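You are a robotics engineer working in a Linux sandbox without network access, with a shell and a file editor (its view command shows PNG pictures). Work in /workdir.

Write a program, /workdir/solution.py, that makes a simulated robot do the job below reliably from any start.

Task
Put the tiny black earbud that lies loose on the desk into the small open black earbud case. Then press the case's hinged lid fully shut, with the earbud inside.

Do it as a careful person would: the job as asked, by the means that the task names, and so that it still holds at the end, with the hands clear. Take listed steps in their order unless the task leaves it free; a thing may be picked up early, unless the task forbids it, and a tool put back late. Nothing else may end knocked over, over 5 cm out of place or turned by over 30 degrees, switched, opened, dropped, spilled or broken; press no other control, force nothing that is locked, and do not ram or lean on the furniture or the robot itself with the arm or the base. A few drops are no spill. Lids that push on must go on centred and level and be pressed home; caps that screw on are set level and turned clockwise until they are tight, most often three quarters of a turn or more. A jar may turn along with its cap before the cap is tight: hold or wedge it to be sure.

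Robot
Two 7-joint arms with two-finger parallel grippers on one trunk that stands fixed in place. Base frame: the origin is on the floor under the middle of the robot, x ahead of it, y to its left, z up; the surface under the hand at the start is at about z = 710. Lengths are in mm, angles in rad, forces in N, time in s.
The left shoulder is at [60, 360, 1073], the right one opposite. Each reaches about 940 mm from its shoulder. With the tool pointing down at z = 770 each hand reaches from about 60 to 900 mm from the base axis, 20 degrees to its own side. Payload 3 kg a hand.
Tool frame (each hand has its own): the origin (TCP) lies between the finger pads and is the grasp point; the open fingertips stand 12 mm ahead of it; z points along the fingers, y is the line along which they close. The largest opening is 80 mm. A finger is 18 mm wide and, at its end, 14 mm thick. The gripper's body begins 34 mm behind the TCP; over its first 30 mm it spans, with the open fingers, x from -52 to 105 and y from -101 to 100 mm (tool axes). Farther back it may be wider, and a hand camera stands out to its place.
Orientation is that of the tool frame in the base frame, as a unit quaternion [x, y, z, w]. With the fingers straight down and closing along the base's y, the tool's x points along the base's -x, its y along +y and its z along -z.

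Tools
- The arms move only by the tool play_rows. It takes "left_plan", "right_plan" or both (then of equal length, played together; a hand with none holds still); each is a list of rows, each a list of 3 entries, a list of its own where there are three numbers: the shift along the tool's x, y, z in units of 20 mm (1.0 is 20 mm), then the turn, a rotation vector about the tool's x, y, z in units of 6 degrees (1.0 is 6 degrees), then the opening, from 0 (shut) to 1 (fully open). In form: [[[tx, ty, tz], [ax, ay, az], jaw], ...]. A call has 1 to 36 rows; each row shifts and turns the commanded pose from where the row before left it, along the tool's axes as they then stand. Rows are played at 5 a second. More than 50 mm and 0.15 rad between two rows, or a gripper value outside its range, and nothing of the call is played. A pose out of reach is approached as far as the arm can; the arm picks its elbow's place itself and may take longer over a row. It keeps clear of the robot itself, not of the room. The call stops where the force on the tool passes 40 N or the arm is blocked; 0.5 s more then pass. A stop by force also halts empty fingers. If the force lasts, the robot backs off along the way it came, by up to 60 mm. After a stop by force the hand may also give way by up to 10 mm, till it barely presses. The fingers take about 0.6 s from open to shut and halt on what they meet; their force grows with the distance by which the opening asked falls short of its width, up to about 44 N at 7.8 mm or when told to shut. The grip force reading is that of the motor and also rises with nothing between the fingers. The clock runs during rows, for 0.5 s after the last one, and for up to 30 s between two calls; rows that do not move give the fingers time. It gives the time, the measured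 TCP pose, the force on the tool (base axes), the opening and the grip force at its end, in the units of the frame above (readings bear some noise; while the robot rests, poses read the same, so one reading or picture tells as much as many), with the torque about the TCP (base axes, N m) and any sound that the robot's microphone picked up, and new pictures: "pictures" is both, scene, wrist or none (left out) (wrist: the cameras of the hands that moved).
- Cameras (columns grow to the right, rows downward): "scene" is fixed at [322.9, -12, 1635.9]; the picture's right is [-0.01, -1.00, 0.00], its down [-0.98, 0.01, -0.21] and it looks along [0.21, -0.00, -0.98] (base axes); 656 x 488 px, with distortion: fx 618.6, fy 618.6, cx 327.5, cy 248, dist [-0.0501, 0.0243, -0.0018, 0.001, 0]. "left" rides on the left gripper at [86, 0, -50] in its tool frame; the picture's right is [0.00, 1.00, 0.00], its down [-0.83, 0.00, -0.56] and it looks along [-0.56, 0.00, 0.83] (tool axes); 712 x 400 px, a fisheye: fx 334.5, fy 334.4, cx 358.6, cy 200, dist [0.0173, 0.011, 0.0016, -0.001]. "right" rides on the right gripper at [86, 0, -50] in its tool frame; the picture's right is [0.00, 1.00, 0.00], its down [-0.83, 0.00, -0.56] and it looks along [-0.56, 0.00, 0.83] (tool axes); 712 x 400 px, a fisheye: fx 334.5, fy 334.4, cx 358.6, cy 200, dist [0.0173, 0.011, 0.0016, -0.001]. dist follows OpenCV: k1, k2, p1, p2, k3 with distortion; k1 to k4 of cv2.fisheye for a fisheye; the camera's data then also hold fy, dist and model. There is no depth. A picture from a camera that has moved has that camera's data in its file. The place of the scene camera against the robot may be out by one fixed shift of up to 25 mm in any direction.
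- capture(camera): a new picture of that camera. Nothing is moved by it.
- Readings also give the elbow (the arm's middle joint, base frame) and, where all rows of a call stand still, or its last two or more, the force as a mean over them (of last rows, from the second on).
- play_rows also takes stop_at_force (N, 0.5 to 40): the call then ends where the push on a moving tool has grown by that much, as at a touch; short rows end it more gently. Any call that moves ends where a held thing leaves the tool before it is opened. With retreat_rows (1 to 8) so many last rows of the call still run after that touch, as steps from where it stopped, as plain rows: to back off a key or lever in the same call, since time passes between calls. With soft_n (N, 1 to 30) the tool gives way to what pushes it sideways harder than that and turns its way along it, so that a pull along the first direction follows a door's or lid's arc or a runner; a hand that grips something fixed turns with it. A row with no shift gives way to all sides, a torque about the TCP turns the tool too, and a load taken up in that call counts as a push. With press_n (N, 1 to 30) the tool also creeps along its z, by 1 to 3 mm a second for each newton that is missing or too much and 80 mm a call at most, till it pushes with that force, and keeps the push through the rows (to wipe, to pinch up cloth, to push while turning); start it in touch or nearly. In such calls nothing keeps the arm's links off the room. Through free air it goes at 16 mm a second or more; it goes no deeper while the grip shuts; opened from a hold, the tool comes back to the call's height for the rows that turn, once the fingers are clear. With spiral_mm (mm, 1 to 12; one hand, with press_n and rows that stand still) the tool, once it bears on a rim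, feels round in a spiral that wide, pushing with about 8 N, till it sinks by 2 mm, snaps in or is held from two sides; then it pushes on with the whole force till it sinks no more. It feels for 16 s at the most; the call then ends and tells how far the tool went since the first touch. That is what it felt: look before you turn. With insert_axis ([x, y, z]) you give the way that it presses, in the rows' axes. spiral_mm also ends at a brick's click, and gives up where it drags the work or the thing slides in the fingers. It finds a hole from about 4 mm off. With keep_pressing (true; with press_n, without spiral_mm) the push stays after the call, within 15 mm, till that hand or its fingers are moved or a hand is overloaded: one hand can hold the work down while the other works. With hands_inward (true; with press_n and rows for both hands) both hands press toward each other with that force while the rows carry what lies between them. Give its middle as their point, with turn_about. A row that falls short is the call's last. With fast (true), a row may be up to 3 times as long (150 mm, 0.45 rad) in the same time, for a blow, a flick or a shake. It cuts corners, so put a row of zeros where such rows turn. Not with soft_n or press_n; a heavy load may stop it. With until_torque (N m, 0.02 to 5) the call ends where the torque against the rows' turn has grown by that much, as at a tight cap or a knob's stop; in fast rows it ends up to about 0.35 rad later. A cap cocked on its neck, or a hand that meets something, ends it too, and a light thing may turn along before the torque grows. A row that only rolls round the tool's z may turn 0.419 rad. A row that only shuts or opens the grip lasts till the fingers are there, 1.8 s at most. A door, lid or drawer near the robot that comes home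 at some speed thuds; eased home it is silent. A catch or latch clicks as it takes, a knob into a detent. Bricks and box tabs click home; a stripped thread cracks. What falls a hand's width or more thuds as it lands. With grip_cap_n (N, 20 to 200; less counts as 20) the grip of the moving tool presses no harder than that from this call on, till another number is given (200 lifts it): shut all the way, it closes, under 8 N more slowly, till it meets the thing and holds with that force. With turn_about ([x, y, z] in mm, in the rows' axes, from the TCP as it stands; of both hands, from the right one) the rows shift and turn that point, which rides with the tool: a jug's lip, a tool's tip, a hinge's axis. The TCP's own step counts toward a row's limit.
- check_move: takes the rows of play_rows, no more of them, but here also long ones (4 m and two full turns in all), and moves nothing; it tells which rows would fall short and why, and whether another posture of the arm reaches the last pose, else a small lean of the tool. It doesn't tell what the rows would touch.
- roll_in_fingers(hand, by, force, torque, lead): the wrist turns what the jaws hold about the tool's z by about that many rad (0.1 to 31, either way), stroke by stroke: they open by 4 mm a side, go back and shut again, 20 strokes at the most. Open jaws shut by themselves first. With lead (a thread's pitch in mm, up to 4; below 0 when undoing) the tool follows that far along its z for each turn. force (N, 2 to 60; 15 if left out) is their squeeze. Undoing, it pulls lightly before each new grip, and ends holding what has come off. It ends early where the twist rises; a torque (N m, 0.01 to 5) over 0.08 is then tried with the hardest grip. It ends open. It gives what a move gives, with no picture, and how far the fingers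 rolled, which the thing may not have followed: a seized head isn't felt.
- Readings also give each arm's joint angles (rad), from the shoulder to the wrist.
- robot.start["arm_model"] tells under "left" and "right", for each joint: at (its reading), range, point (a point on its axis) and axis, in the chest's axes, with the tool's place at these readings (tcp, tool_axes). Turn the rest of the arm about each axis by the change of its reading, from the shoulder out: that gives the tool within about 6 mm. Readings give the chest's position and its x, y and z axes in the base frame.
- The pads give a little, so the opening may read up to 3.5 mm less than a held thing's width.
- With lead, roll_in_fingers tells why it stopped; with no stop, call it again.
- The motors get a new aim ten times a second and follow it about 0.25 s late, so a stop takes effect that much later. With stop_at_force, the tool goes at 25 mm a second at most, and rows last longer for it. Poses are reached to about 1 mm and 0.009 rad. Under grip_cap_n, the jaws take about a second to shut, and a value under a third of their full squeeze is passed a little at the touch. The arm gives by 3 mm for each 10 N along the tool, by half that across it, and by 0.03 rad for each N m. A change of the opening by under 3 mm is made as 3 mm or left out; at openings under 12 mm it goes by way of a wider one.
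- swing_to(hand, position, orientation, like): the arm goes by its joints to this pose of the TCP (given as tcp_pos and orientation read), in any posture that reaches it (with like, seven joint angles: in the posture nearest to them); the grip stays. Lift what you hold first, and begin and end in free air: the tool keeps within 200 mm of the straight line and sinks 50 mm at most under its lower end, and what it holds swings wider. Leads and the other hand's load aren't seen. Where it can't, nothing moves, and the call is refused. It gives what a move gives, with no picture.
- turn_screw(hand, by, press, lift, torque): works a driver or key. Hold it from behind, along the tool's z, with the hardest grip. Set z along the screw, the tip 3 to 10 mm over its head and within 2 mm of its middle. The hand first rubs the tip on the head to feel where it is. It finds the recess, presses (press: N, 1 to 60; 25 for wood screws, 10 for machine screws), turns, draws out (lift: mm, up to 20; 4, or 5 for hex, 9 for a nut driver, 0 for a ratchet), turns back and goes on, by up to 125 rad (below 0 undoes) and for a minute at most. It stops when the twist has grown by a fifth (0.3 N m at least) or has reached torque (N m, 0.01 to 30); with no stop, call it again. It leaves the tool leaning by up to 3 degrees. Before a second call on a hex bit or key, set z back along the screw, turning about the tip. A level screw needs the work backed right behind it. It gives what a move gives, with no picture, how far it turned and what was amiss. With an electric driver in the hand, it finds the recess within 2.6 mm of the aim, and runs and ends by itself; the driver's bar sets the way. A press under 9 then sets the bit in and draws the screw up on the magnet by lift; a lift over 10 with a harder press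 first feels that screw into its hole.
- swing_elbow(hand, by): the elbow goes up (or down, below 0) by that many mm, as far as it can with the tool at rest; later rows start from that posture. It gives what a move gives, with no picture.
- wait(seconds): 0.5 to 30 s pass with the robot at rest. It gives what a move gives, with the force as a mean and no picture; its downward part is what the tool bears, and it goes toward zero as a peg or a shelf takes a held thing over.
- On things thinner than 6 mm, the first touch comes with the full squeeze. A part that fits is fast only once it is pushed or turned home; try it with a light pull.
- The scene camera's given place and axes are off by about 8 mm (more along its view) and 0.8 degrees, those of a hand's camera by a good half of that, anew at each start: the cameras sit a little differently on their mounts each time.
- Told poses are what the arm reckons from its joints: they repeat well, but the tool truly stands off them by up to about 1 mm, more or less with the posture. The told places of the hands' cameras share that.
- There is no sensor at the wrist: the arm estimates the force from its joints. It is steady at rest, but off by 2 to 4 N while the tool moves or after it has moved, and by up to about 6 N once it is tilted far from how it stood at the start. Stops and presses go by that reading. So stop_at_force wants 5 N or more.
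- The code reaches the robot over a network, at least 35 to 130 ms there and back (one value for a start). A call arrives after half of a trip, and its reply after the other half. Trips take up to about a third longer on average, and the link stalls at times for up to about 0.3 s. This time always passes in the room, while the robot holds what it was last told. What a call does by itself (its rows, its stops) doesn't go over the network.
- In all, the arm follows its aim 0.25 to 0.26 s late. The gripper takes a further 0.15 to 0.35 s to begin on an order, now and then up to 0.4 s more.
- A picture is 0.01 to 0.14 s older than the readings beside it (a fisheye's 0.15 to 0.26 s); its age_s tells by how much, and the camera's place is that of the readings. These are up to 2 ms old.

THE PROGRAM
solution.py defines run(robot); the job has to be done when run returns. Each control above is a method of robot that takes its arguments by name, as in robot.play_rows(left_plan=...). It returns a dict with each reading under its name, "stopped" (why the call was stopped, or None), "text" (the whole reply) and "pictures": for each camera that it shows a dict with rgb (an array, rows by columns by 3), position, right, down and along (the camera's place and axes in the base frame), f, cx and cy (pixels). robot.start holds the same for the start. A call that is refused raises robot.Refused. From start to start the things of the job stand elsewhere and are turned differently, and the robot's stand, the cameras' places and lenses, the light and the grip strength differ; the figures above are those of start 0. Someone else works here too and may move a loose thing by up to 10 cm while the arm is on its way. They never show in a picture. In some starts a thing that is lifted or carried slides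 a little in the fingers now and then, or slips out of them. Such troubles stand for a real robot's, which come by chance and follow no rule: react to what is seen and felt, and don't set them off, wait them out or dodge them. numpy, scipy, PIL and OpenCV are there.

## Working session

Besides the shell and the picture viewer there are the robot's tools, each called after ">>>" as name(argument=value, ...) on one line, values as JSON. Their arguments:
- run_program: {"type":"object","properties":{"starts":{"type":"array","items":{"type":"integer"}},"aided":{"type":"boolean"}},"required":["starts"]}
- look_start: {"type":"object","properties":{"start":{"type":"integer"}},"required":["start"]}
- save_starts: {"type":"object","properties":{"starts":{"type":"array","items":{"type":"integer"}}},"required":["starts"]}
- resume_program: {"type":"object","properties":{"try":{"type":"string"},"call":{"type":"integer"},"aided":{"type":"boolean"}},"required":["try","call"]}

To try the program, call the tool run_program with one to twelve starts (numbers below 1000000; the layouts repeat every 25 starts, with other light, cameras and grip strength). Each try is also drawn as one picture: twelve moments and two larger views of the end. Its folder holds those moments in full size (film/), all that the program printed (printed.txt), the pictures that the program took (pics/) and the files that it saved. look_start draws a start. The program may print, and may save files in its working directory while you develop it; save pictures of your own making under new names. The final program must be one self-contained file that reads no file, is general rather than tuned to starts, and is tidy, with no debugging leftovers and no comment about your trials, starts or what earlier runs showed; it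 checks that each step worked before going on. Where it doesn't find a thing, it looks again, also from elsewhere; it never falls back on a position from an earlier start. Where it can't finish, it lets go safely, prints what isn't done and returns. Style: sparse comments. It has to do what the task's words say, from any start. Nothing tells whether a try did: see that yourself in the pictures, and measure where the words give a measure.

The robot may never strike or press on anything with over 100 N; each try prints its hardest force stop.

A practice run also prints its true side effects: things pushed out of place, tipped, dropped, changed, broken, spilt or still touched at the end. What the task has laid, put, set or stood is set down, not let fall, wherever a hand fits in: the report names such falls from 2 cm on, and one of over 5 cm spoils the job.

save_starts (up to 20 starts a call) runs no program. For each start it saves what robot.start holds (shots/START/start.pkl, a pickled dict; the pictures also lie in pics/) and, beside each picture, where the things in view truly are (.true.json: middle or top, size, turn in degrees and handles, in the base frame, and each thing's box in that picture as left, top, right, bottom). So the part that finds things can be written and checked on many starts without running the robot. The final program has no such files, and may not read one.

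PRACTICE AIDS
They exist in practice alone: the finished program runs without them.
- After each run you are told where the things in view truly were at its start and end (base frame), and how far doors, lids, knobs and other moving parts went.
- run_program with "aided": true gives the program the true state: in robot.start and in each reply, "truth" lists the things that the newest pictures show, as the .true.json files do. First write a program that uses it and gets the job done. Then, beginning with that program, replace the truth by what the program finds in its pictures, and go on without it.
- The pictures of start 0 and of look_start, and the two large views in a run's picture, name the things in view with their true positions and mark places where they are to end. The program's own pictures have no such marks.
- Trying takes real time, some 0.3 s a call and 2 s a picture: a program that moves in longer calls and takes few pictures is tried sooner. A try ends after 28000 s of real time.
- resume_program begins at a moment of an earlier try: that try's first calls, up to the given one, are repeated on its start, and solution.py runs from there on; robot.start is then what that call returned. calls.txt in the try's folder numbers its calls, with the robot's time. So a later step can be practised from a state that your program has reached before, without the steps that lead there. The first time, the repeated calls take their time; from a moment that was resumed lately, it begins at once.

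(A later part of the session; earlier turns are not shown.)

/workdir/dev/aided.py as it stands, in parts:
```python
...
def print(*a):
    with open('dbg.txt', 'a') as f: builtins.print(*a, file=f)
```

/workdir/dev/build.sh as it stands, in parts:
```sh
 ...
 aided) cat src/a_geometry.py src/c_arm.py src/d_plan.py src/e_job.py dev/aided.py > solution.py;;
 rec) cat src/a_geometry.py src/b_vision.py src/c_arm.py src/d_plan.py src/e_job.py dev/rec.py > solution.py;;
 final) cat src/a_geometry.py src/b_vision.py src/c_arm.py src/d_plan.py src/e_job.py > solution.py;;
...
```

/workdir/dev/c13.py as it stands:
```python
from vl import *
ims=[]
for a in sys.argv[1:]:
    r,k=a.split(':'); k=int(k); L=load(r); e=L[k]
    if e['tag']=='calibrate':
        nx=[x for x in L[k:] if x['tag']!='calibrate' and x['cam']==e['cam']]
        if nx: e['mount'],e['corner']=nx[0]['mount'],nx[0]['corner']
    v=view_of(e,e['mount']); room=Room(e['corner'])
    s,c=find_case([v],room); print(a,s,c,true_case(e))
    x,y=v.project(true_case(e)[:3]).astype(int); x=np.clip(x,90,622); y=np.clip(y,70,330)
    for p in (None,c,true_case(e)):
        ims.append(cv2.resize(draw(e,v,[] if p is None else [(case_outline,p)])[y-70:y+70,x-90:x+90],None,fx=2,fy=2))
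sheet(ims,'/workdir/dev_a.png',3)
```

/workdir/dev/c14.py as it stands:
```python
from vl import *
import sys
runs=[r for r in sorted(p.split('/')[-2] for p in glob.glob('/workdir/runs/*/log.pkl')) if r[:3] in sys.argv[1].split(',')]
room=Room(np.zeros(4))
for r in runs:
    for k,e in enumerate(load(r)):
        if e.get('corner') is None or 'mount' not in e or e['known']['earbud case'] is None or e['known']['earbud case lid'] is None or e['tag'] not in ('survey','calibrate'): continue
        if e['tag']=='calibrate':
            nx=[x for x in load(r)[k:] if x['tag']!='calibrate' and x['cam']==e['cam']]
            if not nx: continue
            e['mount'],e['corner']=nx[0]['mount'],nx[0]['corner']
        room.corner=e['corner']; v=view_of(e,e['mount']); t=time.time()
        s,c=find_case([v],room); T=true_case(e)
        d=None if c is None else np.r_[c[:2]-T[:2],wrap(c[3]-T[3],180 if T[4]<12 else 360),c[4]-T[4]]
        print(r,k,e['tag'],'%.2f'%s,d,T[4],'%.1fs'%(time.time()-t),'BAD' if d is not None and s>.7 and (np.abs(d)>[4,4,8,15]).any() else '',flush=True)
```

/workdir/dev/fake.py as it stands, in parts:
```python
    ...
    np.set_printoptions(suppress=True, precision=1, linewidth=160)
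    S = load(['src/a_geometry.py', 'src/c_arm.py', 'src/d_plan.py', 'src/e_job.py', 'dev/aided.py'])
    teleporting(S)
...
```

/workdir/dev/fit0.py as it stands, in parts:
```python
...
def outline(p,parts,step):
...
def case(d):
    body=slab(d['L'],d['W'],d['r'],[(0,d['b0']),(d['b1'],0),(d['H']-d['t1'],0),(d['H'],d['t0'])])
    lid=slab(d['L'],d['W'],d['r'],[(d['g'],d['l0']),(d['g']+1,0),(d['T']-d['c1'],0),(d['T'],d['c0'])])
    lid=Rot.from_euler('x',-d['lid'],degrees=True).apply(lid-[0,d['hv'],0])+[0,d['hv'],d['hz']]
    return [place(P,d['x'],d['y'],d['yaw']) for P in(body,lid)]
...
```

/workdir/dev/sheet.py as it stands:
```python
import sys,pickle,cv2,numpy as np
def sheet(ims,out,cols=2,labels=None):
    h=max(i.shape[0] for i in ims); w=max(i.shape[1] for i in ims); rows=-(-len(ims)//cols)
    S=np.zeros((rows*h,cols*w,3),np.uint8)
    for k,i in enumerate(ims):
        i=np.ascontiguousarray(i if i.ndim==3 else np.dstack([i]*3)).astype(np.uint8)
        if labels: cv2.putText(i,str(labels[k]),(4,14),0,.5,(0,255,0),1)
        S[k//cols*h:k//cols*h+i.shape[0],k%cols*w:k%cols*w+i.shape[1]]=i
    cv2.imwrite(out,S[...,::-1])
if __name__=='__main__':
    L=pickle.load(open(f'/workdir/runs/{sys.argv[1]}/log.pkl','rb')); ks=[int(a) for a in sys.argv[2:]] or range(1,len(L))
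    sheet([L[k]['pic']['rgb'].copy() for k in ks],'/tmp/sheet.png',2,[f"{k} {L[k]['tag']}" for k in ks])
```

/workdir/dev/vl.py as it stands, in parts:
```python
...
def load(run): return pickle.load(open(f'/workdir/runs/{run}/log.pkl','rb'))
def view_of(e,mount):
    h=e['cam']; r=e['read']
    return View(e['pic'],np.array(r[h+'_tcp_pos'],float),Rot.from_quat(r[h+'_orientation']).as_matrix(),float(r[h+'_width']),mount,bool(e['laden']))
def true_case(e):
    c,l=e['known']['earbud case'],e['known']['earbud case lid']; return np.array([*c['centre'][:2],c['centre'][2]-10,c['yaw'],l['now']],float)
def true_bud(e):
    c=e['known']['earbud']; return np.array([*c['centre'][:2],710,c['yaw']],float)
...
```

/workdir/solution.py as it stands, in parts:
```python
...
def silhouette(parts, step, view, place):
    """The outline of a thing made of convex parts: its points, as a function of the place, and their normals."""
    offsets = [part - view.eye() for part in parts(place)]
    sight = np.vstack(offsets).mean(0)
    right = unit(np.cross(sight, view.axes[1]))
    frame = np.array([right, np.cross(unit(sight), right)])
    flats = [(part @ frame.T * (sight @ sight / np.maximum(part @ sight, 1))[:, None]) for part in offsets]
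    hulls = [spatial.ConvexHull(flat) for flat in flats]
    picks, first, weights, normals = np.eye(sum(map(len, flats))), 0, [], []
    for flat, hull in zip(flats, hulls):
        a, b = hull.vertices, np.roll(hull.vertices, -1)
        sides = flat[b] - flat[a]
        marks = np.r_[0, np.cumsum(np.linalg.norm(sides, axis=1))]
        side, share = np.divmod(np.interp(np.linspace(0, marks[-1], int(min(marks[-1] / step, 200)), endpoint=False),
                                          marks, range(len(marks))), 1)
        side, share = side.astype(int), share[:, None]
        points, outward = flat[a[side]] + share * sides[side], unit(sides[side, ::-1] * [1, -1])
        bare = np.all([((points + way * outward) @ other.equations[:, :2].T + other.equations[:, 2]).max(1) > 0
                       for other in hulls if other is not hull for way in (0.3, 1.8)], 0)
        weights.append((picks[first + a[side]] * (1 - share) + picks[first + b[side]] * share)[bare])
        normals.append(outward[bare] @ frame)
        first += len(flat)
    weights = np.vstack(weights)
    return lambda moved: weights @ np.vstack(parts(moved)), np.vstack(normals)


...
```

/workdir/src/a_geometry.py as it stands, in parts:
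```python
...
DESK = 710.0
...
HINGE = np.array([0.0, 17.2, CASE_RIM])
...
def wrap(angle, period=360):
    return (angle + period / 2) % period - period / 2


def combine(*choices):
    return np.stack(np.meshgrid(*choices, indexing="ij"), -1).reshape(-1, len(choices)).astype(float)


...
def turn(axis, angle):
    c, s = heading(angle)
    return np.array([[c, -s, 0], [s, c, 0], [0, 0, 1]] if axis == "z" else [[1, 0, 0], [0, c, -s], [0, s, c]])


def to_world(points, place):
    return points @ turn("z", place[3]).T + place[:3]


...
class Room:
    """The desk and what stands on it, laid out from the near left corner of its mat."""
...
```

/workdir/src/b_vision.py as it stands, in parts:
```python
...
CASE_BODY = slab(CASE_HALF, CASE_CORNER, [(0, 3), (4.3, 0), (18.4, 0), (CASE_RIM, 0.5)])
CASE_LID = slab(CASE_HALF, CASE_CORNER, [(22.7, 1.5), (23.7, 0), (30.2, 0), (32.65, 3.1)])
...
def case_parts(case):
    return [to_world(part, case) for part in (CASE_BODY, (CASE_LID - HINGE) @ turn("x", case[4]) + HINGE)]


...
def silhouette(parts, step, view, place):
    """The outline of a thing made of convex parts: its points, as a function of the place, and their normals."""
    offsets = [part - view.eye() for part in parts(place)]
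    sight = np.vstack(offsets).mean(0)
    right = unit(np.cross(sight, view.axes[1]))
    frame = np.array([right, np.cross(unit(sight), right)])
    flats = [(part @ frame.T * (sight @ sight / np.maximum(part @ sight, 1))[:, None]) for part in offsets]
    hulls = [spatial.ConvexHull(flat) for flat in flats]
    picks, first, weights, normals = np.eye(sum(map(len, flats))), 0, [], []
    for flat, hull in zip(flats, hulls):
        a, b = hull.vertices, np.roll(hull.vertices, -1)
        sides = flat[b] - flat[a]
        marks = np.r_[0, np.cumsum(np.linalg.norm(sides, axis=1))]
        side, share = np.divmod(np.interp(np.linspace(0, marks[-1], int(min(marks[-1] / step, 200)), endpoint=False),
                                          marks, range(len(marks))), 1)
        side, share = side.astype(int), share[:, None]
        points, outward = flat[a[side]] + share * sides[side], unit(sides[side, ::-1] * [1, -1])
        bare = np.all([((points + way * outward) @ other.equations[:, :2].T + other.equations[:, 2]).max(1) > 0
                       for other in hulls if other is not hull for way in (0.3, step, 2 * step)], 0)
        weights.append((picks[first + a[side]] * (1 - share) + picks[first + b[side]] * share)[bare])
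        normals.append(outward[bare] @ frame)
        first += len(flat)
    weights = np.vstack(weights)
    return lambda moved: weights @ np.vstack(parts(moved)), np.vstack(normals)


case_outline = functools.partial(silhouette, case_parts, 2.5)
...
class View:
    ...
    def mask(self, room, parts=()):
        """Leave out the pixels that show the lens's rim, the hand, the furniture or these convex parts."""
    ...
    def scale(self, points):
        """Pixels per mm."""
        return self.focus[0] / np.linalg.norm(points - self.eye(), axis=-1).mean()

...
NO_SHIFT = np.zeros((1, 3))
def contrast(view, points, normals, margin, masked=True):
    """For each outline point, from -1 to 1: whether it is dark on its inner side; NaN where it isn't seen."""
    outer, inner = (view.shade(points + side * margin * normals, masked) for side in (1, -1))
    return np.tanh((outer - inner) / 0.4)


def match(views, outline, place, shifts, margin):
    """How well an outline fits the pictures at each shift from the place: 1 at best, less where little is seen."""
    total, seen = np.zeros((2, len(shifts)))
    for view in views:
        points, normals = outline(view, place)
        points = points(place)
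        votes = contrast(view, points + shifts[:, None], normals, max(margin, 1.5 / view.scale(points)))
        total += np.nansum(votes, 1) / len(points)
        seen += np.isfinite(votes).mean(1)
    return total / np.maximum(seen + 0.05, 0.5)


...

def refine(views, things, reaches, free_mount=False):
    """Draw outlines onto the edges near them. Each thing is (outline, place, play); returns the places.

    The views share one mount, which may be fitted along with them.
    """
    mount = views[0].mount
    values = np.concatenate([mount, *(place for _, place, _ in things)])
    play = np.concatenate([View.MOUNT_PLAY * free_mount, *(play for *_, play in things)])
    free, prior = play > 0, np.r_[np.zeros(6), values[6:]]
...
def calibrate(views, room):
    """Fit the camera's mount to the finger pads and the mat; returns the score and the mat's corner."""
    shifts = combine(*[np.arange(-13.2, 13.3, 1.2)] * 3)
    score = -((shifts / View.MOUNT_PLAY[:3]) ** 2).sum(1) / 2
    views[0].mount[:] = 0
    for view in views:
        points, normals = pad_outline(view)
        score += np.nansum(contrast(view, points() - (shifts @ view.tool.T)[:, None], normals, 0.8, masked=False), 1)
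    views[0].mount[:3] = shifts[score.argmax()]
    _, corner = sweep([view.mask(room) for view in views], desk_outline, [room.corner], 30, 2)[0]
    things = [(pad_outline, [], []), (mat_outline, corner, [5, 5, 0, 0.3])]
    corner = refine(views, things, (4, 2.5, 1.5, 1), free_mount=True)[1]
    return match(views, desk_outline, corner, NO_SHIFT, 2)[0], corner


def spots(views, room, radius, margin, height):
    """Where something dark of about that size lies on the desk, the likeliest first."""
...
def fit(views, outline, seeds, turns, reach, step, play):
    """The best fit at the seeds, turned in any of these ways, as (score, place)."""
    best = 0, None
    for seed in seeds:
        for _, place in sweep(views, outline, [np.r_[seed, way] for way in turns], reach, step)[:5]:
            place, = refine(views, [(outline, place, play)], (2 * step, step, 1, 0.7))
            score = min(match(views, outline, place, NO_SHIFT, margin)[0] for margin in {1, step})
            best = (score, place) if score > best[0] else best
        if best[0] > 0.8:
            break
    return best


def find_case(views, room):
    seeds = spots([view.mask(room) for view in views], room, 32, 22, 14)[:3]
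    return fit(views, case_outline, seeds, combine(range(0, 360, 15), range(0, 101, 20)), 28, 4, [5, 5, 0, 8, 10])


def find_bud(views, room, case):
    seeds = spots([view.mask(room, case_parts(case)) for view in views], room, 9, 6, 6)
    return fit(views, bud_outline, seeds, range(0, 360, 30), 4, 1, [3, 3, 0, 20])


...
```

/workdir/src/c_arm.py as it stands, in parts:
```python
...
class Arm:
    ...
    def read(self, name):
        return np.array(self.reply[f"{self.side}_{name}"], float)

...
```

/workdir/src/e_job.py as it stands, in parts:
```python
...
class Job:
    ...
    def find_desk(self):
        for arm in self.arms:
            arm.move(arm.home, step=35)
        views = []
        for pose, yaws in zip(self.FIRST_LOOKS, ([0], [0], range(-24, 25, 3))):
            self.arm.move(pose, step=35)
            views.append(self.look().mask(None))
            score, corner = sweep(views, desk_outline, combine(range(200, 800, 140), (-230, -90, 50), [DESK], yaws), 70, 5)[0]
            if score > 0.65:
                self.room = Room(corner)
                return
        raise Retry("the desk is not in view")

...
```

View /workdir/dev_a.png

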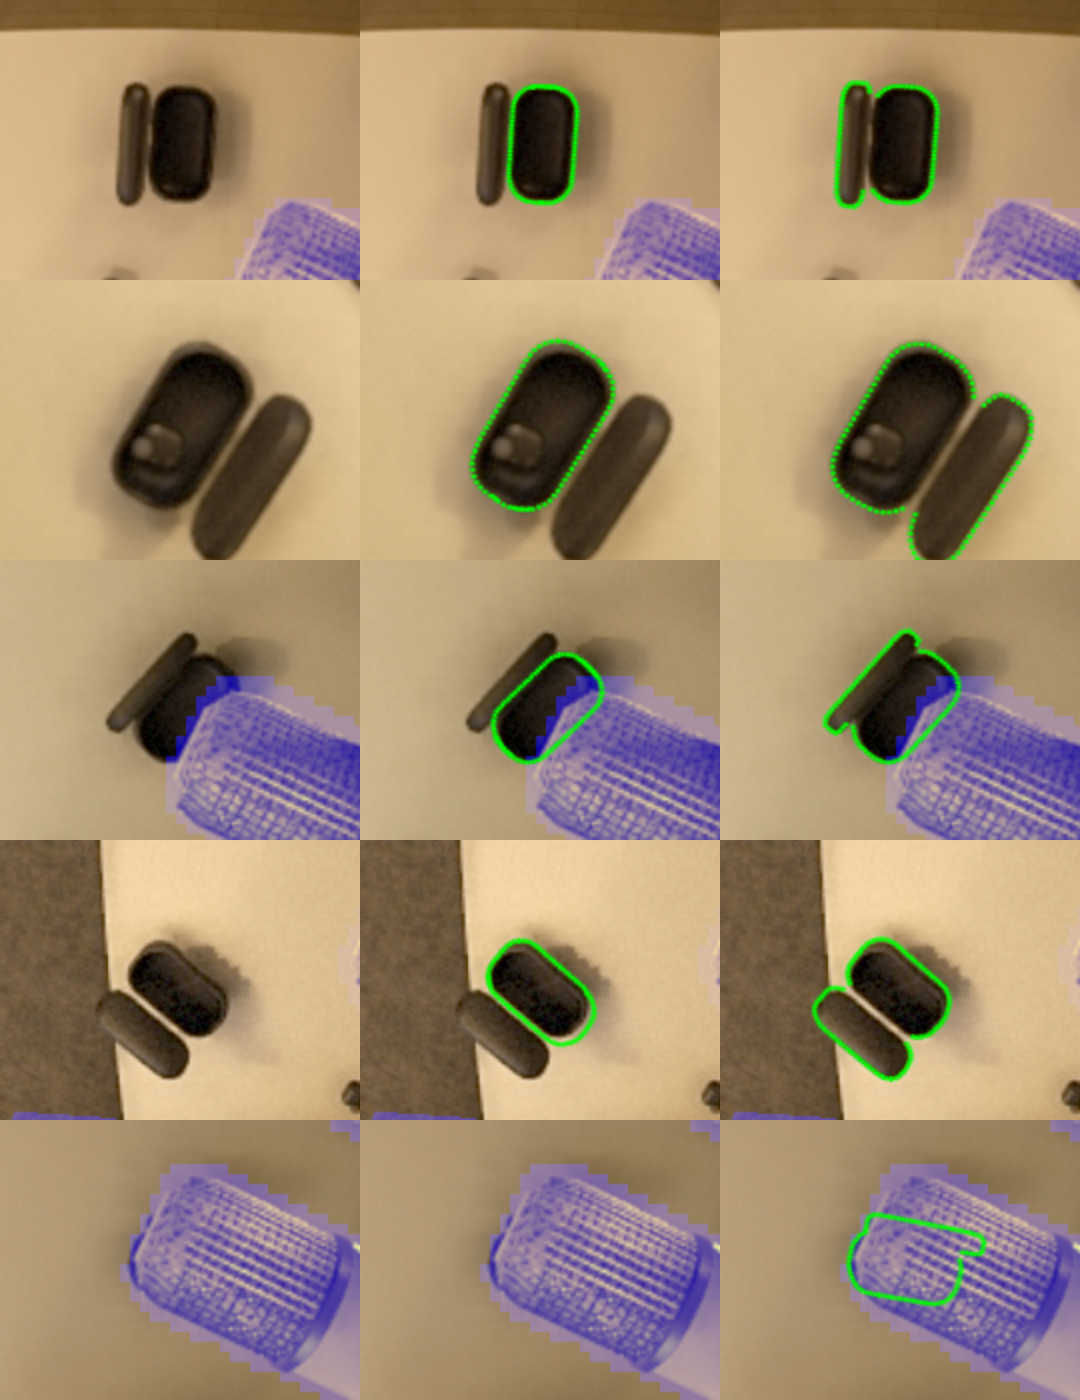

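```bash
cd /workdir; python - <<'E'
p='src/b_vision.py'; s=open(p).read()
s=s.replace("for way in (0.3, step, 2 * step)], 0)","for way in (0.3, 1.8)], 0)")
a=s.index("def match(views"); b=s.index("def refine(")
s=s[:a]+'''def votes(view, outline, place, shifts, margin):
    """The contrast along an outline, for each shift from the place."""
    points, normals = outline(view, place)
    points = points(place)
    return contrast(view, points + shifts[:, None], normals, max(margin, 1.5 / view.scale(points)))


def match(views, *fit):
    """How well an outline fits the pictures: 1 at best, less where little of it is seen."""
    polls = [votes(view, *fit) for view in views]
    seen = sum(np.isfinite(poll).mean(1) for poll in polls)
    return sum(np.nan_to_num(poll).mean(1) for poll in polls) / np.maximum(seen + 0.05, 0.5)


def evidence(views, *fit):
    """How much an outline explains: of two that fit, the longer one wins."""
    return sum(np.nansum(votes(view, *fit) - 0.35, 1) for view in views)


def sweep(views, outline, places, reach, step):
    """The best fit on a grid round each of the places, the best first."""
    ways = np.arange(-reach, reach + 0.1, step)
    shifts = combine(ways, ways, [0])
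    scores = np.array([evidence(views, outline, place, shifts, step) for place in places])
    fits = np.array(places)
    fits[:, :3] += shifts[scores.argmax(1)]
    return fits[np.argsort(-scores.max(1))]


'''+s[b:]
a=s.index('    best = 0, None\n    for seed in seeds:'); b=s.index("def find_case(")
s=s[:a]+'''    best = 0, None
    for seed in seeds:
        places = [refine(views, [(outline, place, play)], (2 * step, step, 1, 0.7))[0]
                  for place in sweep(views, outline, [np.r_[seed, way] for way in turns], reach, step)[:5]]
        place = max(places, key=lambda place: evidence(views, outline, place, NO_SHIFT, 1)[0])
        score = match(views, outline, place, NO_SHIFT, 1)[0]
        best = (score, place) if score > best[0] else best
        if score > 0.8:
            break
    return best


'''+s[b:]
s=s.replace("    _, corner = sweep([view.mask","    corner = sweep([view.mask")
open(p,'w').write(s)
p='src/e_job.py'; s=open(p).read()
s=s.replace("""            score, corner = sweep(views, desk_outline, combine(range(200, 800, 140), (-230, -90, 50), [DESK], yaws), 70, 5)[0]
            if score > 0.65:""","""            corner = sweep(views, desk_outline, combine(range(200, 800, 140), (-230, -90, 50), [DESK], yaws), 70, 5)[0]
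            if match(views, desk_outline, corner, NO_SHIFT, 5)[0] > 0.65:""")
open(p,'w').write(s)
E
cd dev; OMP_NUM_THREADS=1 python c14.py 017,018 | awk '{print}' | cut -c1-110
```

```text
017_start100 1 calibrate 0.93 [-2.69 -2.15 -0.57 -1.99] 100.0 1.0s 
017_start100 2 calibrate 0.93 [ 0.18 -2.29  0.33 -1.77] 100.0 1.1s 
017_start100 5 survey 0.93 [-0.34 -1.34 -0.26 -0.86] 100.0 1.1s 
017_start100 7 survey 0.89 [ 0.28 -1.27  0.34 -3.06] 47.4 1.1s 
017_start100 9 survey 0.92 [ 0.76 -0.64 -0.04 -5.81] -0.0 1.1s 
018_start101 1 calibrate 0.81 [-0.81  0.21  0.76 -2.13] 100.0 1.0s 
018_start101 2 calibrate 0.90 [-0.8   0.6  -0.41 -0.27] 100.0 0.9s 
018_start101 4 survey 0.83 [-1.14 -0.46 -0.64 -7.06] 100.0 0.9s 
018_start101 5 survey 0.86 [-1.37 -0.47  0.06 -9.68] 100.0 1.0s 
018_start101 6 survey 0.48 [  67.26 -206.47  -79.77  -59.62] 100.0 2.8s 
018_start101 8 survey 0.93 [-0.18  0.21  0.   -0.82] 100.0 1.1s 
018_start101 11 survey 0.92 [ 1.76 -0.4  -0.19  2.01] 100.0 1.1s 
018_start101 13 survey 0.93 [ 0.19  0.19 -0.55  0.39] 100.0 1.1s 
018_start101 15 survey 0.91 [ 0.06 -0.46 -0.76 -0.68] 55.3 1.1s 
018_start101 17 survey 0.93 [-0.56  0.01  1.25 -5.89] -0.0 1.0s 
018_start101 19 survey 0.92 [-0.65  0.62 -0.7  -7.45] -0.0 1.0s 
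018_start102 1 calibrate 0.81 [ 0.03  0.59  0.06 -1.93] 100.0 0.9s 
018_start102 2 calibrate 0.91 [-0.25  0.56  0.64 -1.16] 100.0 1.0s 
018_start102 5 survey 0.92 [  -0.22    1.53    0.22 -121.82] 100.0 1.0s BAD
018_start104 1 calibrate 0.91 [-0.26 -0.47  0.35 -0.59] 100.0 0.9s 
018_start104 2 calibrate 0.84 [  -0.26   -1.74 -178.09 -141.86] 100.0 0.9s BAD
018_start104 5 survey 0.95 [ 0.21 -0.79  0.33  0.56] 100.0 1.0s 
018_start105 1 calibrate 0.87 [-0.52 -1.05 -0.46 -9.5 ] 100.0 1.0s 
018_start105 2 calibrate 0.90 [-0.24 -0.18  0.62 -0.8 ] 100.0 0.9s 
018_start105 7 survey 0.93 [ 0.63 -0.53  0.08 -0.78] 100.0 1.0s 
018_start105 9 survey 0.94 [ 0.06 -0.02 -0.47 -2.18] 41.9 0.9s 
018_start105 10 survey 0.95 [-0.2   0.33  0.43 -3.67] 41.9 0.9s 
018_start105 12 survey 0.94 [ 0.04  0.26  0.34 -7.56] -0.0 0.9s 
018_start107 1 calibrate 0.84 [ 1.19 -0.59  0.04 -0.84] 100.0 1.0s 
018_start107 2 calibrate 0.93 [0.04 0.22 0.82 0.77] 100.0 0.9s 
018_start107 5 survey 0.93 [-0.1   0.41  0.53  0.55] 100.0 1.0s 
018_start107 7 survey 0.94 [-0.13  0.33 -0.07  0.05] 41.0 1.0s 
018_start107 9 survey 0.94 [ 0.23  0.59 -0.05 -6.96] -0.0 1.0s 
018_start108 1 calibrate 0.92 [ 1.2   1.4  -0.57  2.76] 100.0 1.0s 
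018_start108 2 calibrate 0.92 [-0.15  0.32  0.35 -0.67] 100.0 1.0s 
018_start108 4 survey 0.90 [-0.35  0.17 -0.71  1.34] 100.0 0.9s 
018_start108 7 survey 0.93 [-0.12  0.06 -0.96  0.71] 100.0 0.9s 
018_start108 9 survey 0.92 [-0.04  0.07  0.15 -0.01] 45.4 0.9s 
018_start108 11 survey 0.93 [-0.03 -0.02  0.55 -3.89] -0.0 0.9s 
018_start108 13 survey 0.93 [ 0.72  0.32 -1.07 -4.78] 0.0 0.8s 
```

```bash
cd /workdir; cat > dev/c15.py <<'E'
from vl import *
for a in sys.argv[1:]:
    r,k=a.split(':'); k=int(k); L=load(r); e=L[k]
    if e['tag']=='calibrate':
        nx=[x for x in L[k:] if x['tag']!='calibrate' and x['cam']==e['cam']]
        if nx: e['mount'],e['corner']=nx[0]['mount'],nx[0]['corner']
    room=Room(e['corner']); v=view_of(e,e['mount']).mask(room); T=true_case(e); V=[v]
    seed=spots(V,room,32,22,14)[0]; print(a,T,seed,evidence(V,case_outline,T,NO_SHIFT,4),evidence(V,case_outline,T,NO_SHIFT,1),len(case_outline(v,T)[1]))
    for p in sweep(V,case_outline,[np.r_[seed,w] for w in combine(range(0, 360, 15), range(0, 101, 20))],28,4)[:12]:
        q,=refine(V,[(case_outline,p,[5,5,0,8,10])],(8,4,1,.7))
        print('  ',p,evidence(V,case_outline,p,NO_SHIFT,4),q,evidence(V,case_outline,q,NO_SHIFT,1),len(case_outline(v,q)[1]))
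E
cd dev; OMP_NUM_THREADS=1 python c15.py 018_start102:5 018_start104:2
```

```text
018_start102:5 [613. -41. 710.   7. 100.] [611.61 -31.91 710.  ] [68.14] [21.] 133
   [611.61 -39.91 710.     0.   100.  ] [48.62] [612.93 -40.56 710.     7.37  99.27] [28.4] 133
   [615.61 -39.91 710.    15.   100.  ] [42.73] [612.93 -40.57 710.     7.37  99.27] [28.29] 133
   [615.61 -35.91 710.   180.    20.  ] [37.98] [612.88 -40.64 710.   187.41 -21.67] [48.07] 79
   [615.61 -39.91 710.     0.     0.  ] [36.8] [612.78 -39.47 710.     7.22 -21.82] [48.58] 79
   [615.61 -39.91 710.   180.     0.  ] [36.8] [612.87 -40.65 710.   187.41 -21.25] [47.38] 78
   [615.61 -15.91 710.   180.   100.  ] [33.57] [611.01 -19.19 710.   187.3  102.45] [11.99] 133
   [611.61 -35.91 710.   195.    20.  ] [36.01] [612.83 -40.76 710.   187.23 -20.4 ] [47.9] 79
   [607.61 -39.91 710.   345.    60.  ] [35.9] [608.12 -37.69 710.   334.95  50.59] [9.08] 78
   [611.61 -39.91 710.    15.    20.  ] [35.91] [612.83 -39.5  710.     7.31 -22.1 ] [48.5] 79
   [611.61 -39.91 710.    15.     0.  ] [35.93] [612.84 -39.51 710.     7.34 -22.28] [48.48] 79
   [611.61 -39.91 710.   195.     0.  ] [35.93] [612.88 -40.66 710.   187.28 -20.86] [47.98] 79
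   [611.61 -43.91 710.     0.    20.  ] [35.56] [612.84 -39.49 710.     7.22 -22.04] [48.54] 79
018_start104:2 [554. -12. 710. 176. 100.] [555.96 -14.   710.  ] [50.98] [49.57] 79
   [551.96 -10.   710.   180.   100.  ] [50.26] [553.54 -12.39 710.   176.87  97.41] [49.71] 79
   [555.96 -14.   710.   165.   100.  ] [48.41] [553.56 -12.47 710.   176.71  97.01] [49.64] 79
   [551.96 -18.   710.   180.    80.  ] [48.] [553.48 -12.4  710.   176.95  97.66] [49.08] 78
   [551.96 -14.   710.   195.    80.  ] [46.] [553.63 -12.48 710.   176.85  97.11] [49.65] 79
   [555.96 -18.   710.     0.     0.  ] [43.18] [553.74 -13.74 710.    -2.09 -41.86] [50.92] 96
   [555.96 -18.   710.   180.     0.  ] [43.18] [552.91 -13.98 710.   177.06 -19.36] [36.37] 75
   [551.96 -18.   710.   180.    60.  ] [43.18] [553.07 -13.76 710.   178.97  71.84] [35.83] 78
   [551.96 -18.   710.   180.    40.  ] [42.2] [553.02 -13.93 710.   178.87  71.48] [36.09] 78
   [551.96 -18.   710.   195.    60.  ] [41.2] [553.17 -13.54 710.   178.63  72.19] [35.37] 79
   [555.96 -14.   710.   165.    80.  ] [40.4] [553.46 -12.86 710.   176.42  93.6 ] [46.98] 79
   [547.96 -10.   710.   195.   100.  ] [38.91] [553.57 -12.48 710.   176.94  97.22] [49.67] 79
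   [551.96 -22.   710.    15.     0.  ] [38.6] [554.   -13.86 710.    -1.94 -38.61] [40.33] 82
```

```bash
cd /workdir; python - <<'E'
p='src/b_vision.py'; s=open(p).read()
s=s.replace("for way in (0.3, 1.8)], 0)","for way in (0.3, step, 2 * step)], 0)")
a=s.index("def votes(view"); b=s.index("def refine(")
s=s[:a]+'''def polls(views, outline, place, shifts, margin):
    """For each view: the contrast along an outline at each shift from the place, and each point's share in its area."""
    for view in views:
        points, normals = outline(view, place)
        points = points(place)
        yield (contrast(view, points + shifts[:, None], normals, max(margin, 1.5 / view.scale(points))),
               ((points - points.mean(0)) * normals).sum(1))


def match(*trial):
    """How well an outline fits the pictures: 1 at best, less where little of it is seen."""
    total, seen = np.sum([np.mean([np.nan_to_num(votes), np.isfinite(votes)], -1) for votes, _ in polls(*trial)], 0)
    return total / np.maximum(seen + 0.05, 0.5)


def evidence(*trial):
    """How much dark an outline explains, so that a whole thing wins over a part of it."""
    return sum(np.nansum((votes - 0.35) * shares, 1) for votes, shares in polls(*trial))


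def sweep(views, outline, places, reach, step, measure=match):
    """The best fit on a grid round each of the places, the best first."""
    ways = np.arange(-reach, reach + 0.1, step)
    shifts = combine(ways, ways, [0])
    scores = np.array([measure(views, outline, place, shifts, step) for place in places])
    fits = np.array(places)
    fits[:, :3] += shifts[scores.argmax(1)]
    return fits[np.argsort(-scores.max(1))]


'''+s[b:]
s=s.replace("for way in turns], reach, step)[:5]]","for way in turns], reach, step, evidence)[:5]]")
open(p,'w').write(s)
E
cd dev; OMP_NUM_THREADS=1 python c14.py 017,018 | awk '{print}' | cut -c1-110; python c15.py 018_start102:5 018_start104:2 | cut -c1-130
```

```text
017_start100 1 calibrate 0.93 [-2.81 -2.14 -0.77 -2.14] 100.0 0.9s 
017_start100 2 calibrate 0.93 [ 0.11 -2.18  0.34 -1.74] 100.0 0.9s 
017_start100 5 survey 0.93 [-0.34 -1.34 -0.26 -0.86] 100.0 0.9s 
017_start100 7 survey 0.89 [ 0.28 -1.27  0.34 -3.06] 47.4 0.9s 
017_start100 9 survey 0.92 [ 0.77 -0.69 -0.11 -5.61] -0.0 0.9s 
018_start101 1 calibrate 0.92 [-0.59  0.22  0.64 -1.72] 100.0 0.9s 
018_start101 2 calibrate 0.93 [-0.88  0.62 -0.61 -0.48] 100.0 1.0s 
018_start101 4 survey 0.83 [-1.14 -0.46 -0.64 -7.06] 100.0 0.9s 
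018_start101 5 survey 0.64 [-14.3    1.99  -0.85 -81.28] 100.0 2.3s 
018_start101 6 survey 0.44 [  67.24 -206.46  -79.69  -59.72] 100.0 2.3s 
018_start101 8 survey 0.93 [-0.12  0.22 -0.06 -0.28] 100.0 0.9s 
018_start101 11 survey 0.92 [ 1.79 -0.39 -0.12  1.95] 100.0 0.9s 
018_start101 13 survey 0.93 [ 0.37  0.18 -0.53  0.87] 100.0 0.9s 
018_start101 15 survey 0.92 [-0.22 -0.03 -0.26 -1.31] 55.3 0.9s 
018_start101 17 survey 0.93 [-0.56  0.01  1.25 -5.89] -0.0 0.9s 
018_start101 19 survey 0.92 [-0.63  0.62 -0.68 -7.25] -0.0 0.9s 
018_start102 1 calibrate 0.93 [ 0.16  0.69  0.03 -2.02] 100.0 0.9s 
018_start102 2 calibrate 0.93 [-0.25  0.56  0.74 -0.83] 100.0 0.9s 
018_start102 5 survey 0.94 [-0.04  0.31  0.29 -0.44] 100.0 0.9s 
018_start104 1 calibrate 0.94 [-0.24 -0.61  0.33 -0.89] 100.0 0.9s 
018_start104 2 calibrate 0.93 [-0.37 -0.48  0.85 -2.89] 100.0 0.9s 
018_start104 5 survey 0.94 [ 0.19 -0.8   0.39  0.54] 100.0 0.9s 
018_start105 1 calibrate 0.87 [-0.52 -1.05 -0.46 -9.5 ] 100.0 0.9s 
018_start105 2 calibrate 0.90 [-0.26 -0.16  0.42 -0.98] 100.0 0.9s 
018_start105 7 survey 0.93 [ 0.61 -0.51  0.17 -0.79] 100.0 0.8s 
018_start105 9 survey 0.94 [ 0.07 -0.   -0.43 -2.42] 41.9 0.8s 
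018_start105 10 survey 0.95 [-0.18  0.35  0.29 -3.04] 41.9 1.0s 
018_start105 12 survey 0.94 [ 0.02  0.22  0.3  -7.42] -0.0 1.0s 
018_start107 1 calibrate 0.81 [ 1.31 -0.73  0.01 -1.57] 100.0 0.9s 
018_start107 2 calibrate 0.93 [0.07 0.22 0.81 0.76] 100.0 0.9s 
018_start107 5 survey 0.93 [-0.3   0.56  0.6   1.29] 100.0 0.9s 
018_start107 7 survey 0.94 [-0.13  0.33 -0.07  0.05] 41.0 1.0s 
018_start107 9 survey 0.94 [ 0.23  0.59 -0.06 -6.91] -0.0 1.0s 
018_start108 1 calibrate 0.92 [ 1.42  1.53 -0.72  3.23] 100.0 0.9s 
018_start108 2 calibrate 0.92 [-0.15  0.33  0.34 -0.69] 100.0 0.9s 
018_start108 4 survey 0.89 [-0.3   0.21 -0.74  1.54] 100.0 0.9s 
018_start108 7 survey 0.92 [ 0.04  0.23 -1.06  1.29] 100.0 1.0s 
018_start108 9 survey 0.92 [-0.05  0.09  0.02  0.98] 45.4 1.0s 
018_start108 11 survey 0.93 [-0.03 -0.02  0.51 -3.94] -0.0 1.0s 
018_start108 13 survey 0.93 [ 0.62  0.19 -0.68 -4.31] 0.0 0.9s 
018_start102:5 [613. -41. 710.   7. 100.] [611.61 -31.91 710.  ] [1647.78] [1622.13] 93
   [611.61 -39.91 710.     0.   100.  ] [1653.31] [612.95 -40.67 710.     7.33  99.51] [1630.57] 94
   [615.61 -39.91 710.    15.   100.  ] [1655.16] [612.96 -40.69 710.     7.29  99.56] [1630.78] 94
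   [615.61 -39.91 710.     0.     0.  ] [945.92] [612.78 -39.47 710.     7.22 -21.82] [1234.28] 79
   [615.61 -39.91 710.   180.     0.  ] [945.92] [612.87 -40.65 710.   187.41 -21.25] [1194.49] 78
   [615.61 -35.91 710.   180.    20.  ] [1011.17] [612.88 -40.64 710.   187.41 -21.67] [1220.18] 79
   [611.61 -39.91 710.   195.     0.  ] [931.86] [612.88 -40.66 710.   187.28 -20.86] [1211.23] 79
   [611.61 -39.91 710.    15.     0.  ] [931.86] [612.84 -39.51 710.     7.34 -22.28] [1230.96] 79
   [607.61 -19.91 710.   195.   100.  ] [1257.56] [608.17 -19.51 710.   187.34 102.59] [702.06] 94
   [611.61 -35.91 710.   195.    20.  ] [939.56] [612.83 -40.76 710.   187.23 -20.4 ] [1210.03] 79
   [611.61 -39.91 710.    15.    20.  ] [919.13] [612.83 -39.5  710.     7.31 -22.1 ] [1231.39] 79
   [611.61 -43.91 710.     0.    20.  ] [950.96] [612.84 -39.49 710.     7.22 -22.04] [1232.13] 79
   [607.61 -39.91 710.   345.    60.  ] [1036.48] [608.12 -37.69 710.   334.95  50.59] [304.52] 78
018_start104:2 [554. -12. 710. 176. 100.] [555.96 -14.   710.  ] [1282.09] [1248.73] 79
   [551.96 -10.   710.   180.   100.  ] [1256.16] [553.54 -12.39 710.   176.87  97.41] [1240.86] 79
   [551.96 -18.   710.   180.    80.  ] [1217.98] [553.48 -12.4  710.   176.95  97.66] [1241.88] 78
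   [551.96 -14.   710.   195.    80.  ] [1129.29] [553.63 -12.48 710.   176.85  97.11] [1255.2] 79
   [555.96 -14.   710.   165.   100.  ] [1235.47] [553.56 -12.47 710.   176.71  97.01] [1239.88] 79
   [551.96 -18.   710.   180.    60.  ] [1128.19] [553.07 -13.76 710.   178.97  71.84] [831.36] 78
   [555.96 -18.   710.     0.     0.  ] [1178.92] [553.74 -13.74 710.    -2.09 -41.86] [1110.34] 96
   [555.96 -18.   710.   180.     0.  ] [1178.92] [552.91 -13.98 710.   177.06 -19.36] [848.69] 75
   [551.96 -18.   710.   195.    60.  ] [1094.26] [553.17 -13.54 710.   178.63  72.19] [809.91] 79
   [551.96 -18.   710.   180.    40.  ] [1162.19] [553.02 -13.93 710.   178.87  71.48] [840.54] 78
   [547.96 -10.   710.   195.   100.  ] [977.71] [553.57 -12.48 710.   176.94  97.22] [1255.58] 79
   [555.96 -14.   710.   165.    80.  ] [964.21] [553.46 -12.86 710.   176.42  93.6 ] [1197.23] 79
   [551.96 -22.   710.   195.    40.  ] [1086.17] [553.24 -14.   710.   179.72  72.01] [844.14] 78
```

```bash
cd /workdir; python - <<'E'
p='src/b_vision.py'; s=open(p).read()
s=s.replace("""    return [to_world(part, case) for part in (CASE_BODY, (CASE_LID - HINGE) @ turn("x", case[4]) + HINGE)]""","""    lid = (CASE_LID - HINGE) @ turn("x", max(case[4], -8)) + HINGE
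    return [to_world(part, case) for part in (CASE_BODY, lid)]""")
open(p,'w').write(s)
E
cd dev; sed -i 's/,28,4)\[:12\]/,28,4,evidence)[:12]/' c15.py; OMP_NUM_THREADS=1 python c15.py 018_start101:5 | cut -c1-130;  OMP_NUM_THREADS=1 python c13.py 018_start101:5 018_start101:4
```

```text
018_start101:5 [593.  98. 710.  79. 100.] [589.59  99.06 710.  ] [1200.26] [1108.81] 76
   [581.59  99.06 710.    90.     0.  ] [1267.89] [578.7   99.99 710.    78.15  18.72] [738.88] 82
   [581.59  99.06 710.   270.     0.  ] [1267.89] [584.18  99.96 710.   259.38  -8.03] [609.88] 80
   [581.59 103.06 710.    90.    40.  ] [1227.72] [578.69  99.71 710.    78.26  29.64] [652.61] 80
   [577.59 103.06 710.    90.    20.  ] [1208.02] [578.62  99.69 710.    78.37  29.56] [650.92] 80
   [581.59  99.06 710.    75.    20.  ] [1250.64] [578.57  99.69 710.    78.05  29.27] [672.5] 81
   [585.59 103.06 710.    90.    60.  ] [1200.77] [591.32  96.3  710.    78.31  75.96] [864.9] 90
   [589.59  99.06 710.    90.   100.  ] [1192.02] [591.92  97.59 710.    79.33  91.9 ] [1027.44] 75
   [589.59  99.06 710.    75.    60.  ] [1180.02] [591.3   96.28 710.    78.33  75.98] [864.36] 90
   [577.59  99.06 710.   270.    20.  ] [1148.89] [578.63  99.75 710.   258.67  21.47] [529.67] 82
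   [589.59  95.06 710.    75.   100.  ] [1178.37] [591.9   97.61 710.    79.47  91.8 ] [1025.37] 75
   [581.59  99.06 710.   255.    20.  ] [1158.16] [584.11  99.37 710.   258.33  -8.02] [619.62] 80
   [581.59  99.06 710.    75.    40.  ] [1153.48] [591.32  96.21 710.    78.36  75.98] [857.42] 90
018_start101:5 0.6400351 [578.7   99.99 710.    78.15  18.72] [593.  98. 710.  79. 100.]
018_start101:4 0.82824695 [591.86  97.54 710.    78.36  92.94] [593.  98. 710.  79. 100.]
```

View /workdir/dev_a.png

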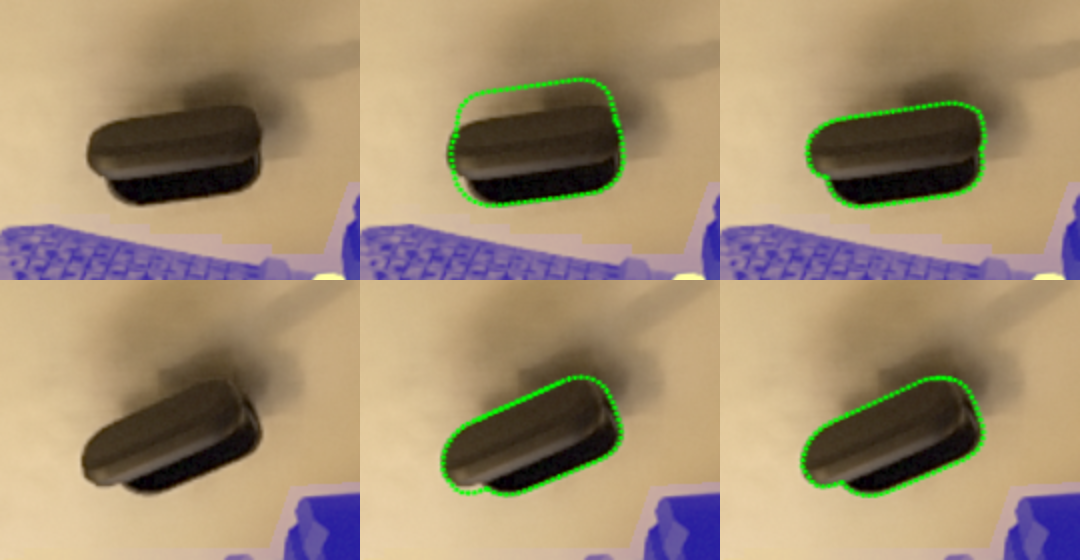

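```bash
cd /workdir; sed -i 's/reach, step, evidence)\[:5\]\]/reach, step, evidence)[:10]]/' src/b_vision.py; cd dev; OMP_NUM_THREADS=1 python c14.py 013,014,015,016,017,018 > /tmp/c14.txt; grep -c . /tmp/c14.txt; awk '$4<0.85 || /BAD/' /tmp/c14.txt; ls ../runs | head -30; cat c10.py | head -40
```

```text
40
018_start101 4 survey 0.83 [-1.14 -0.46 -0.64 -7.06] 100.0 1.1s 
018_start101 6 survey 0.44 [  67.24 -206.46  -79.69  -59.72] 100.0 2.9s 
018_start107 1 calibrate 0.81 [ 1.31 -0.73  0.01 -1.57] 100.0 1.1s 
003_start23
004_start0
005_start24
006_start12
007_start0
007_start2
008_start0
008_start25
008_start50
009_start0
009_start25
009_start50
010_start0
010_start25
010_start50
010_start75
011_start50
011_start75
012_start50
012_start75
013_start0
013_start10
013_start16
013_start19
013_start22
013_start3
014_start0
015_start0
015_start18
016_start21
from vl import *
C=pickle.load(open('calib.pkl','rb')); room=Room(np.zeros(4)); ims=[];lab=[]
for (run,cam),(mount,room.corner) in C.items():
    if run in('014_start0','015_start0'): continue
    n=[0,0]
    for k,e in enumerate([e for e in load(run) if e['cam']==cam]):
        c=true_case(e); v=view_of(e,mount).mask(room)
        if c[4]<75: continue
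        eye=to_local(v.eye(),c)
        if eye[2]<1.1*np.hypot(*eye[:2]) or eye[1]>20: continue
        b=to_local(np.array(e['known']['earbud']['centre']),c); inside=int(abs(b[0])<30 and abs(b[1])<15 and b[2]<15)
        if n[inside]>=2: continue
        n[inside]+=1
        g=to_world(combine(np.arange(-36,36,.4),np.arange(-22,22,.4),[13]),c); s=np.exp(v.shade(g,False)).reshape(180,-1).T-6
        ims.append(np.clip(np.nan_to_num(s)*6,0,255)); lab.append('%s %s %d'%(run[9:],'IN' if inside else 'no',np.linalg.norm(eye)))
sheet(ims,'/tmp/sheet.png',7,lab)
```

```bash
cd /workdir/dev; cat > c14.py <<'E'
from vl import *
import sys
runs=[r for r in sorted(p.split('/')[-2] for p in glob.glob('/workdir/runs/*/log.pkl')) if r[:3] in sys.argv[1].split(',') or r in sys.argv[1].split(',')]
room=Room(np.zeros(4)); C=pickle.load(open('calib.pkl','rb'))
for r in runs:
    L=load(r)
    for k,e in enumerate(L):
        if 'mount' not in e:
            if (r,e['cam']) not in C or k%3: continue
            e['mount'],e['corner']=C[r,e['cam']]
        elif e['tag'] not in ('survey','calibrate'): continue
        elif e['tag']=='calibrate':
            nx=[x for x in L[k:] if x['tag']!='calibrate' and x['cam']==e['cam']]
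            if not nx: continue
            e['mount'],e['corner']=nx[0]['mount'],nx[0]['corner']
        if e['known']['earbud case'] is None or e['known']['earbud case lid'] is None: continue
        room.corner=e['corner']; v=view_of(e,e['mount']); t=time.time()
        s,c=find_case([v],room); T=true_case(e)
        d=None if c is None else np.r_[c[:2]-T[:2],wrap(c[3]-T[3],180 if T[4]<12 else 360),c[4]-T[4]]
        out=[r,k,e['tag'],'%.2f'%s,d,T[4],'BAD' if d is not None and s>.7 and (np.abs(d)>[4,4,8,15]).any() else 'LOW' if s<.8 else '']
        if e['known']['earbud'] is not None and not e['laden']:
            s,b=find_bud([v],room,T); B=true_bud(e); inside=np.linalg.norm(B[:2]-T[:2])<30
            d=None if b is None else b[:2]-B[:2]
            out+=['| bud in' if inside else '| bud','%.2f'%s,d,'BADBUD' if s>.7 and np.abs(d).max()>3 else 'LOWBUD' if s<.8 and not inside else '']
        print(*out,flush=True)
E
export OMP_NUM_THREADS=1; (python c14.py 013,015,016 > /tmp/c14a.txt &  python c14.py 017,018 > /tmp/c14b.txt; wait); cat /tmp/c14[ab].txt | grep -c .; cat /tmp/c14[ab].txt | grep -E 'BAD|LOW'; cat /tmp/c14[ab].txt | grep 'bud in' | sed 's/.*bud in //' | cut -c1-4 | sort | tail -5
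```

```text
77
013_start0 3 bud 0.69 [ -0.27   0.21  -0.04 -15.95] 100.0 LOW | bud 0.94 [0.26 0.02] 
013_start16 3 case 0.83 [ 6.27  2.72 -3.8  -1.23] 100.0 BAD | bud 0.41 [-28.67  16.22] LOWBUD
013_start16 6 case 0.74 [-2.03  0.64  8.21  4.95] 100.0 BAD
013_start19 3 bud 0.64 [  6.84   3.63 -96.16  18.57] 100.0 LOW | bud 0.94 [1.01 0.7 ] 
013_start19 6 case 0.79 [ 0.7  -0.03 -1.13  0.56] 100.0 LOW | bud in 0.52 [-21.9   17.59] 
013_start22 3 case 0.52 [ 0.25  0.89 -0.55 -2.7 ] 100.0 LOW | bud 0.47 [-157.67   30.44] LOWBUD
013_start22 6 bud 0.76 [ 220.49  393.8  -117.93  -96.23] 100.0 BAD | bud 0.94 [0.9 1.1] 
013_start3 3 bud 0.57 [ -57.36 -185.12 -105.22   56.5 ] 100.0 LOW | bud 0.94 [-0.33  0.42] 
015_start0 3 bud 0.69 [ -0.26   0.02  -0.13 -15.56] 100.0 LOW | bud 0.94 [ 0.38 -0.25] 
015_start18 3 case 0.52 [  1.15  -0.13  -1.38 -52.14] 100.0 LOW | bud 0.72 [ 8.45 -3.35] BADBUD
016_start21 3 case 0.86 [ 1.71  1.04 -0.77  0.22] 100.0  | bud 0.53 [138.44 201.78] LOWBUD
016_start23 3 bud 0.71 [-2.37 -2.41 -3.94 -9.4 ] 100.0 LOW | bud 0.82 [ 5.54 -1.66] BADBUD
016_start5 3 view 0.87 [ -2.79  -1.8   -0.17 -15.44] 100.0 BAD | bud 0.91 [-1.17 -1.81] 
016_start5 6 case 0.70 [ -8.8   -0.98   8.66 -14.48] 100.0 BAD
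016_start7 3 bud 0.42 [-87.7  -61.17 -48.6  -40.  ] 100.0 LOW | bud 0.90 [-0.05 -0.73] 
016_start7 6 case 0.58 [ -0.13  -0.92  -0.13 -18.42] 100.0 LOW | bud in 0.45 [-12.72  20.05] 
016_start7 9 case 0.73 [ 0.39 -0.45 -0.69 -4.13] -0.0 LOW | bud in 0.39 [-15.86  22.33] 
018_start101 4 survey 0.83 [-1.14 -0.46 -0.64 -7.06] 100.0  | bud 0.71 [-2.49  6.89] BADBUD
018_start101 5 survey 0.87 [-1.08 -0.41  0.33 -8.1 ] 100.0  | bud 0.54 [-159.62 -148.7 ] LOWBUD
018_start101 6 survey 0.44 [  67.24 -206.46  -79.69  -59.72] 100.0 LOW | bud 0.93 [ 0.45 -0.57] 
0.59
0.61
0.64
0.64
0.68
```

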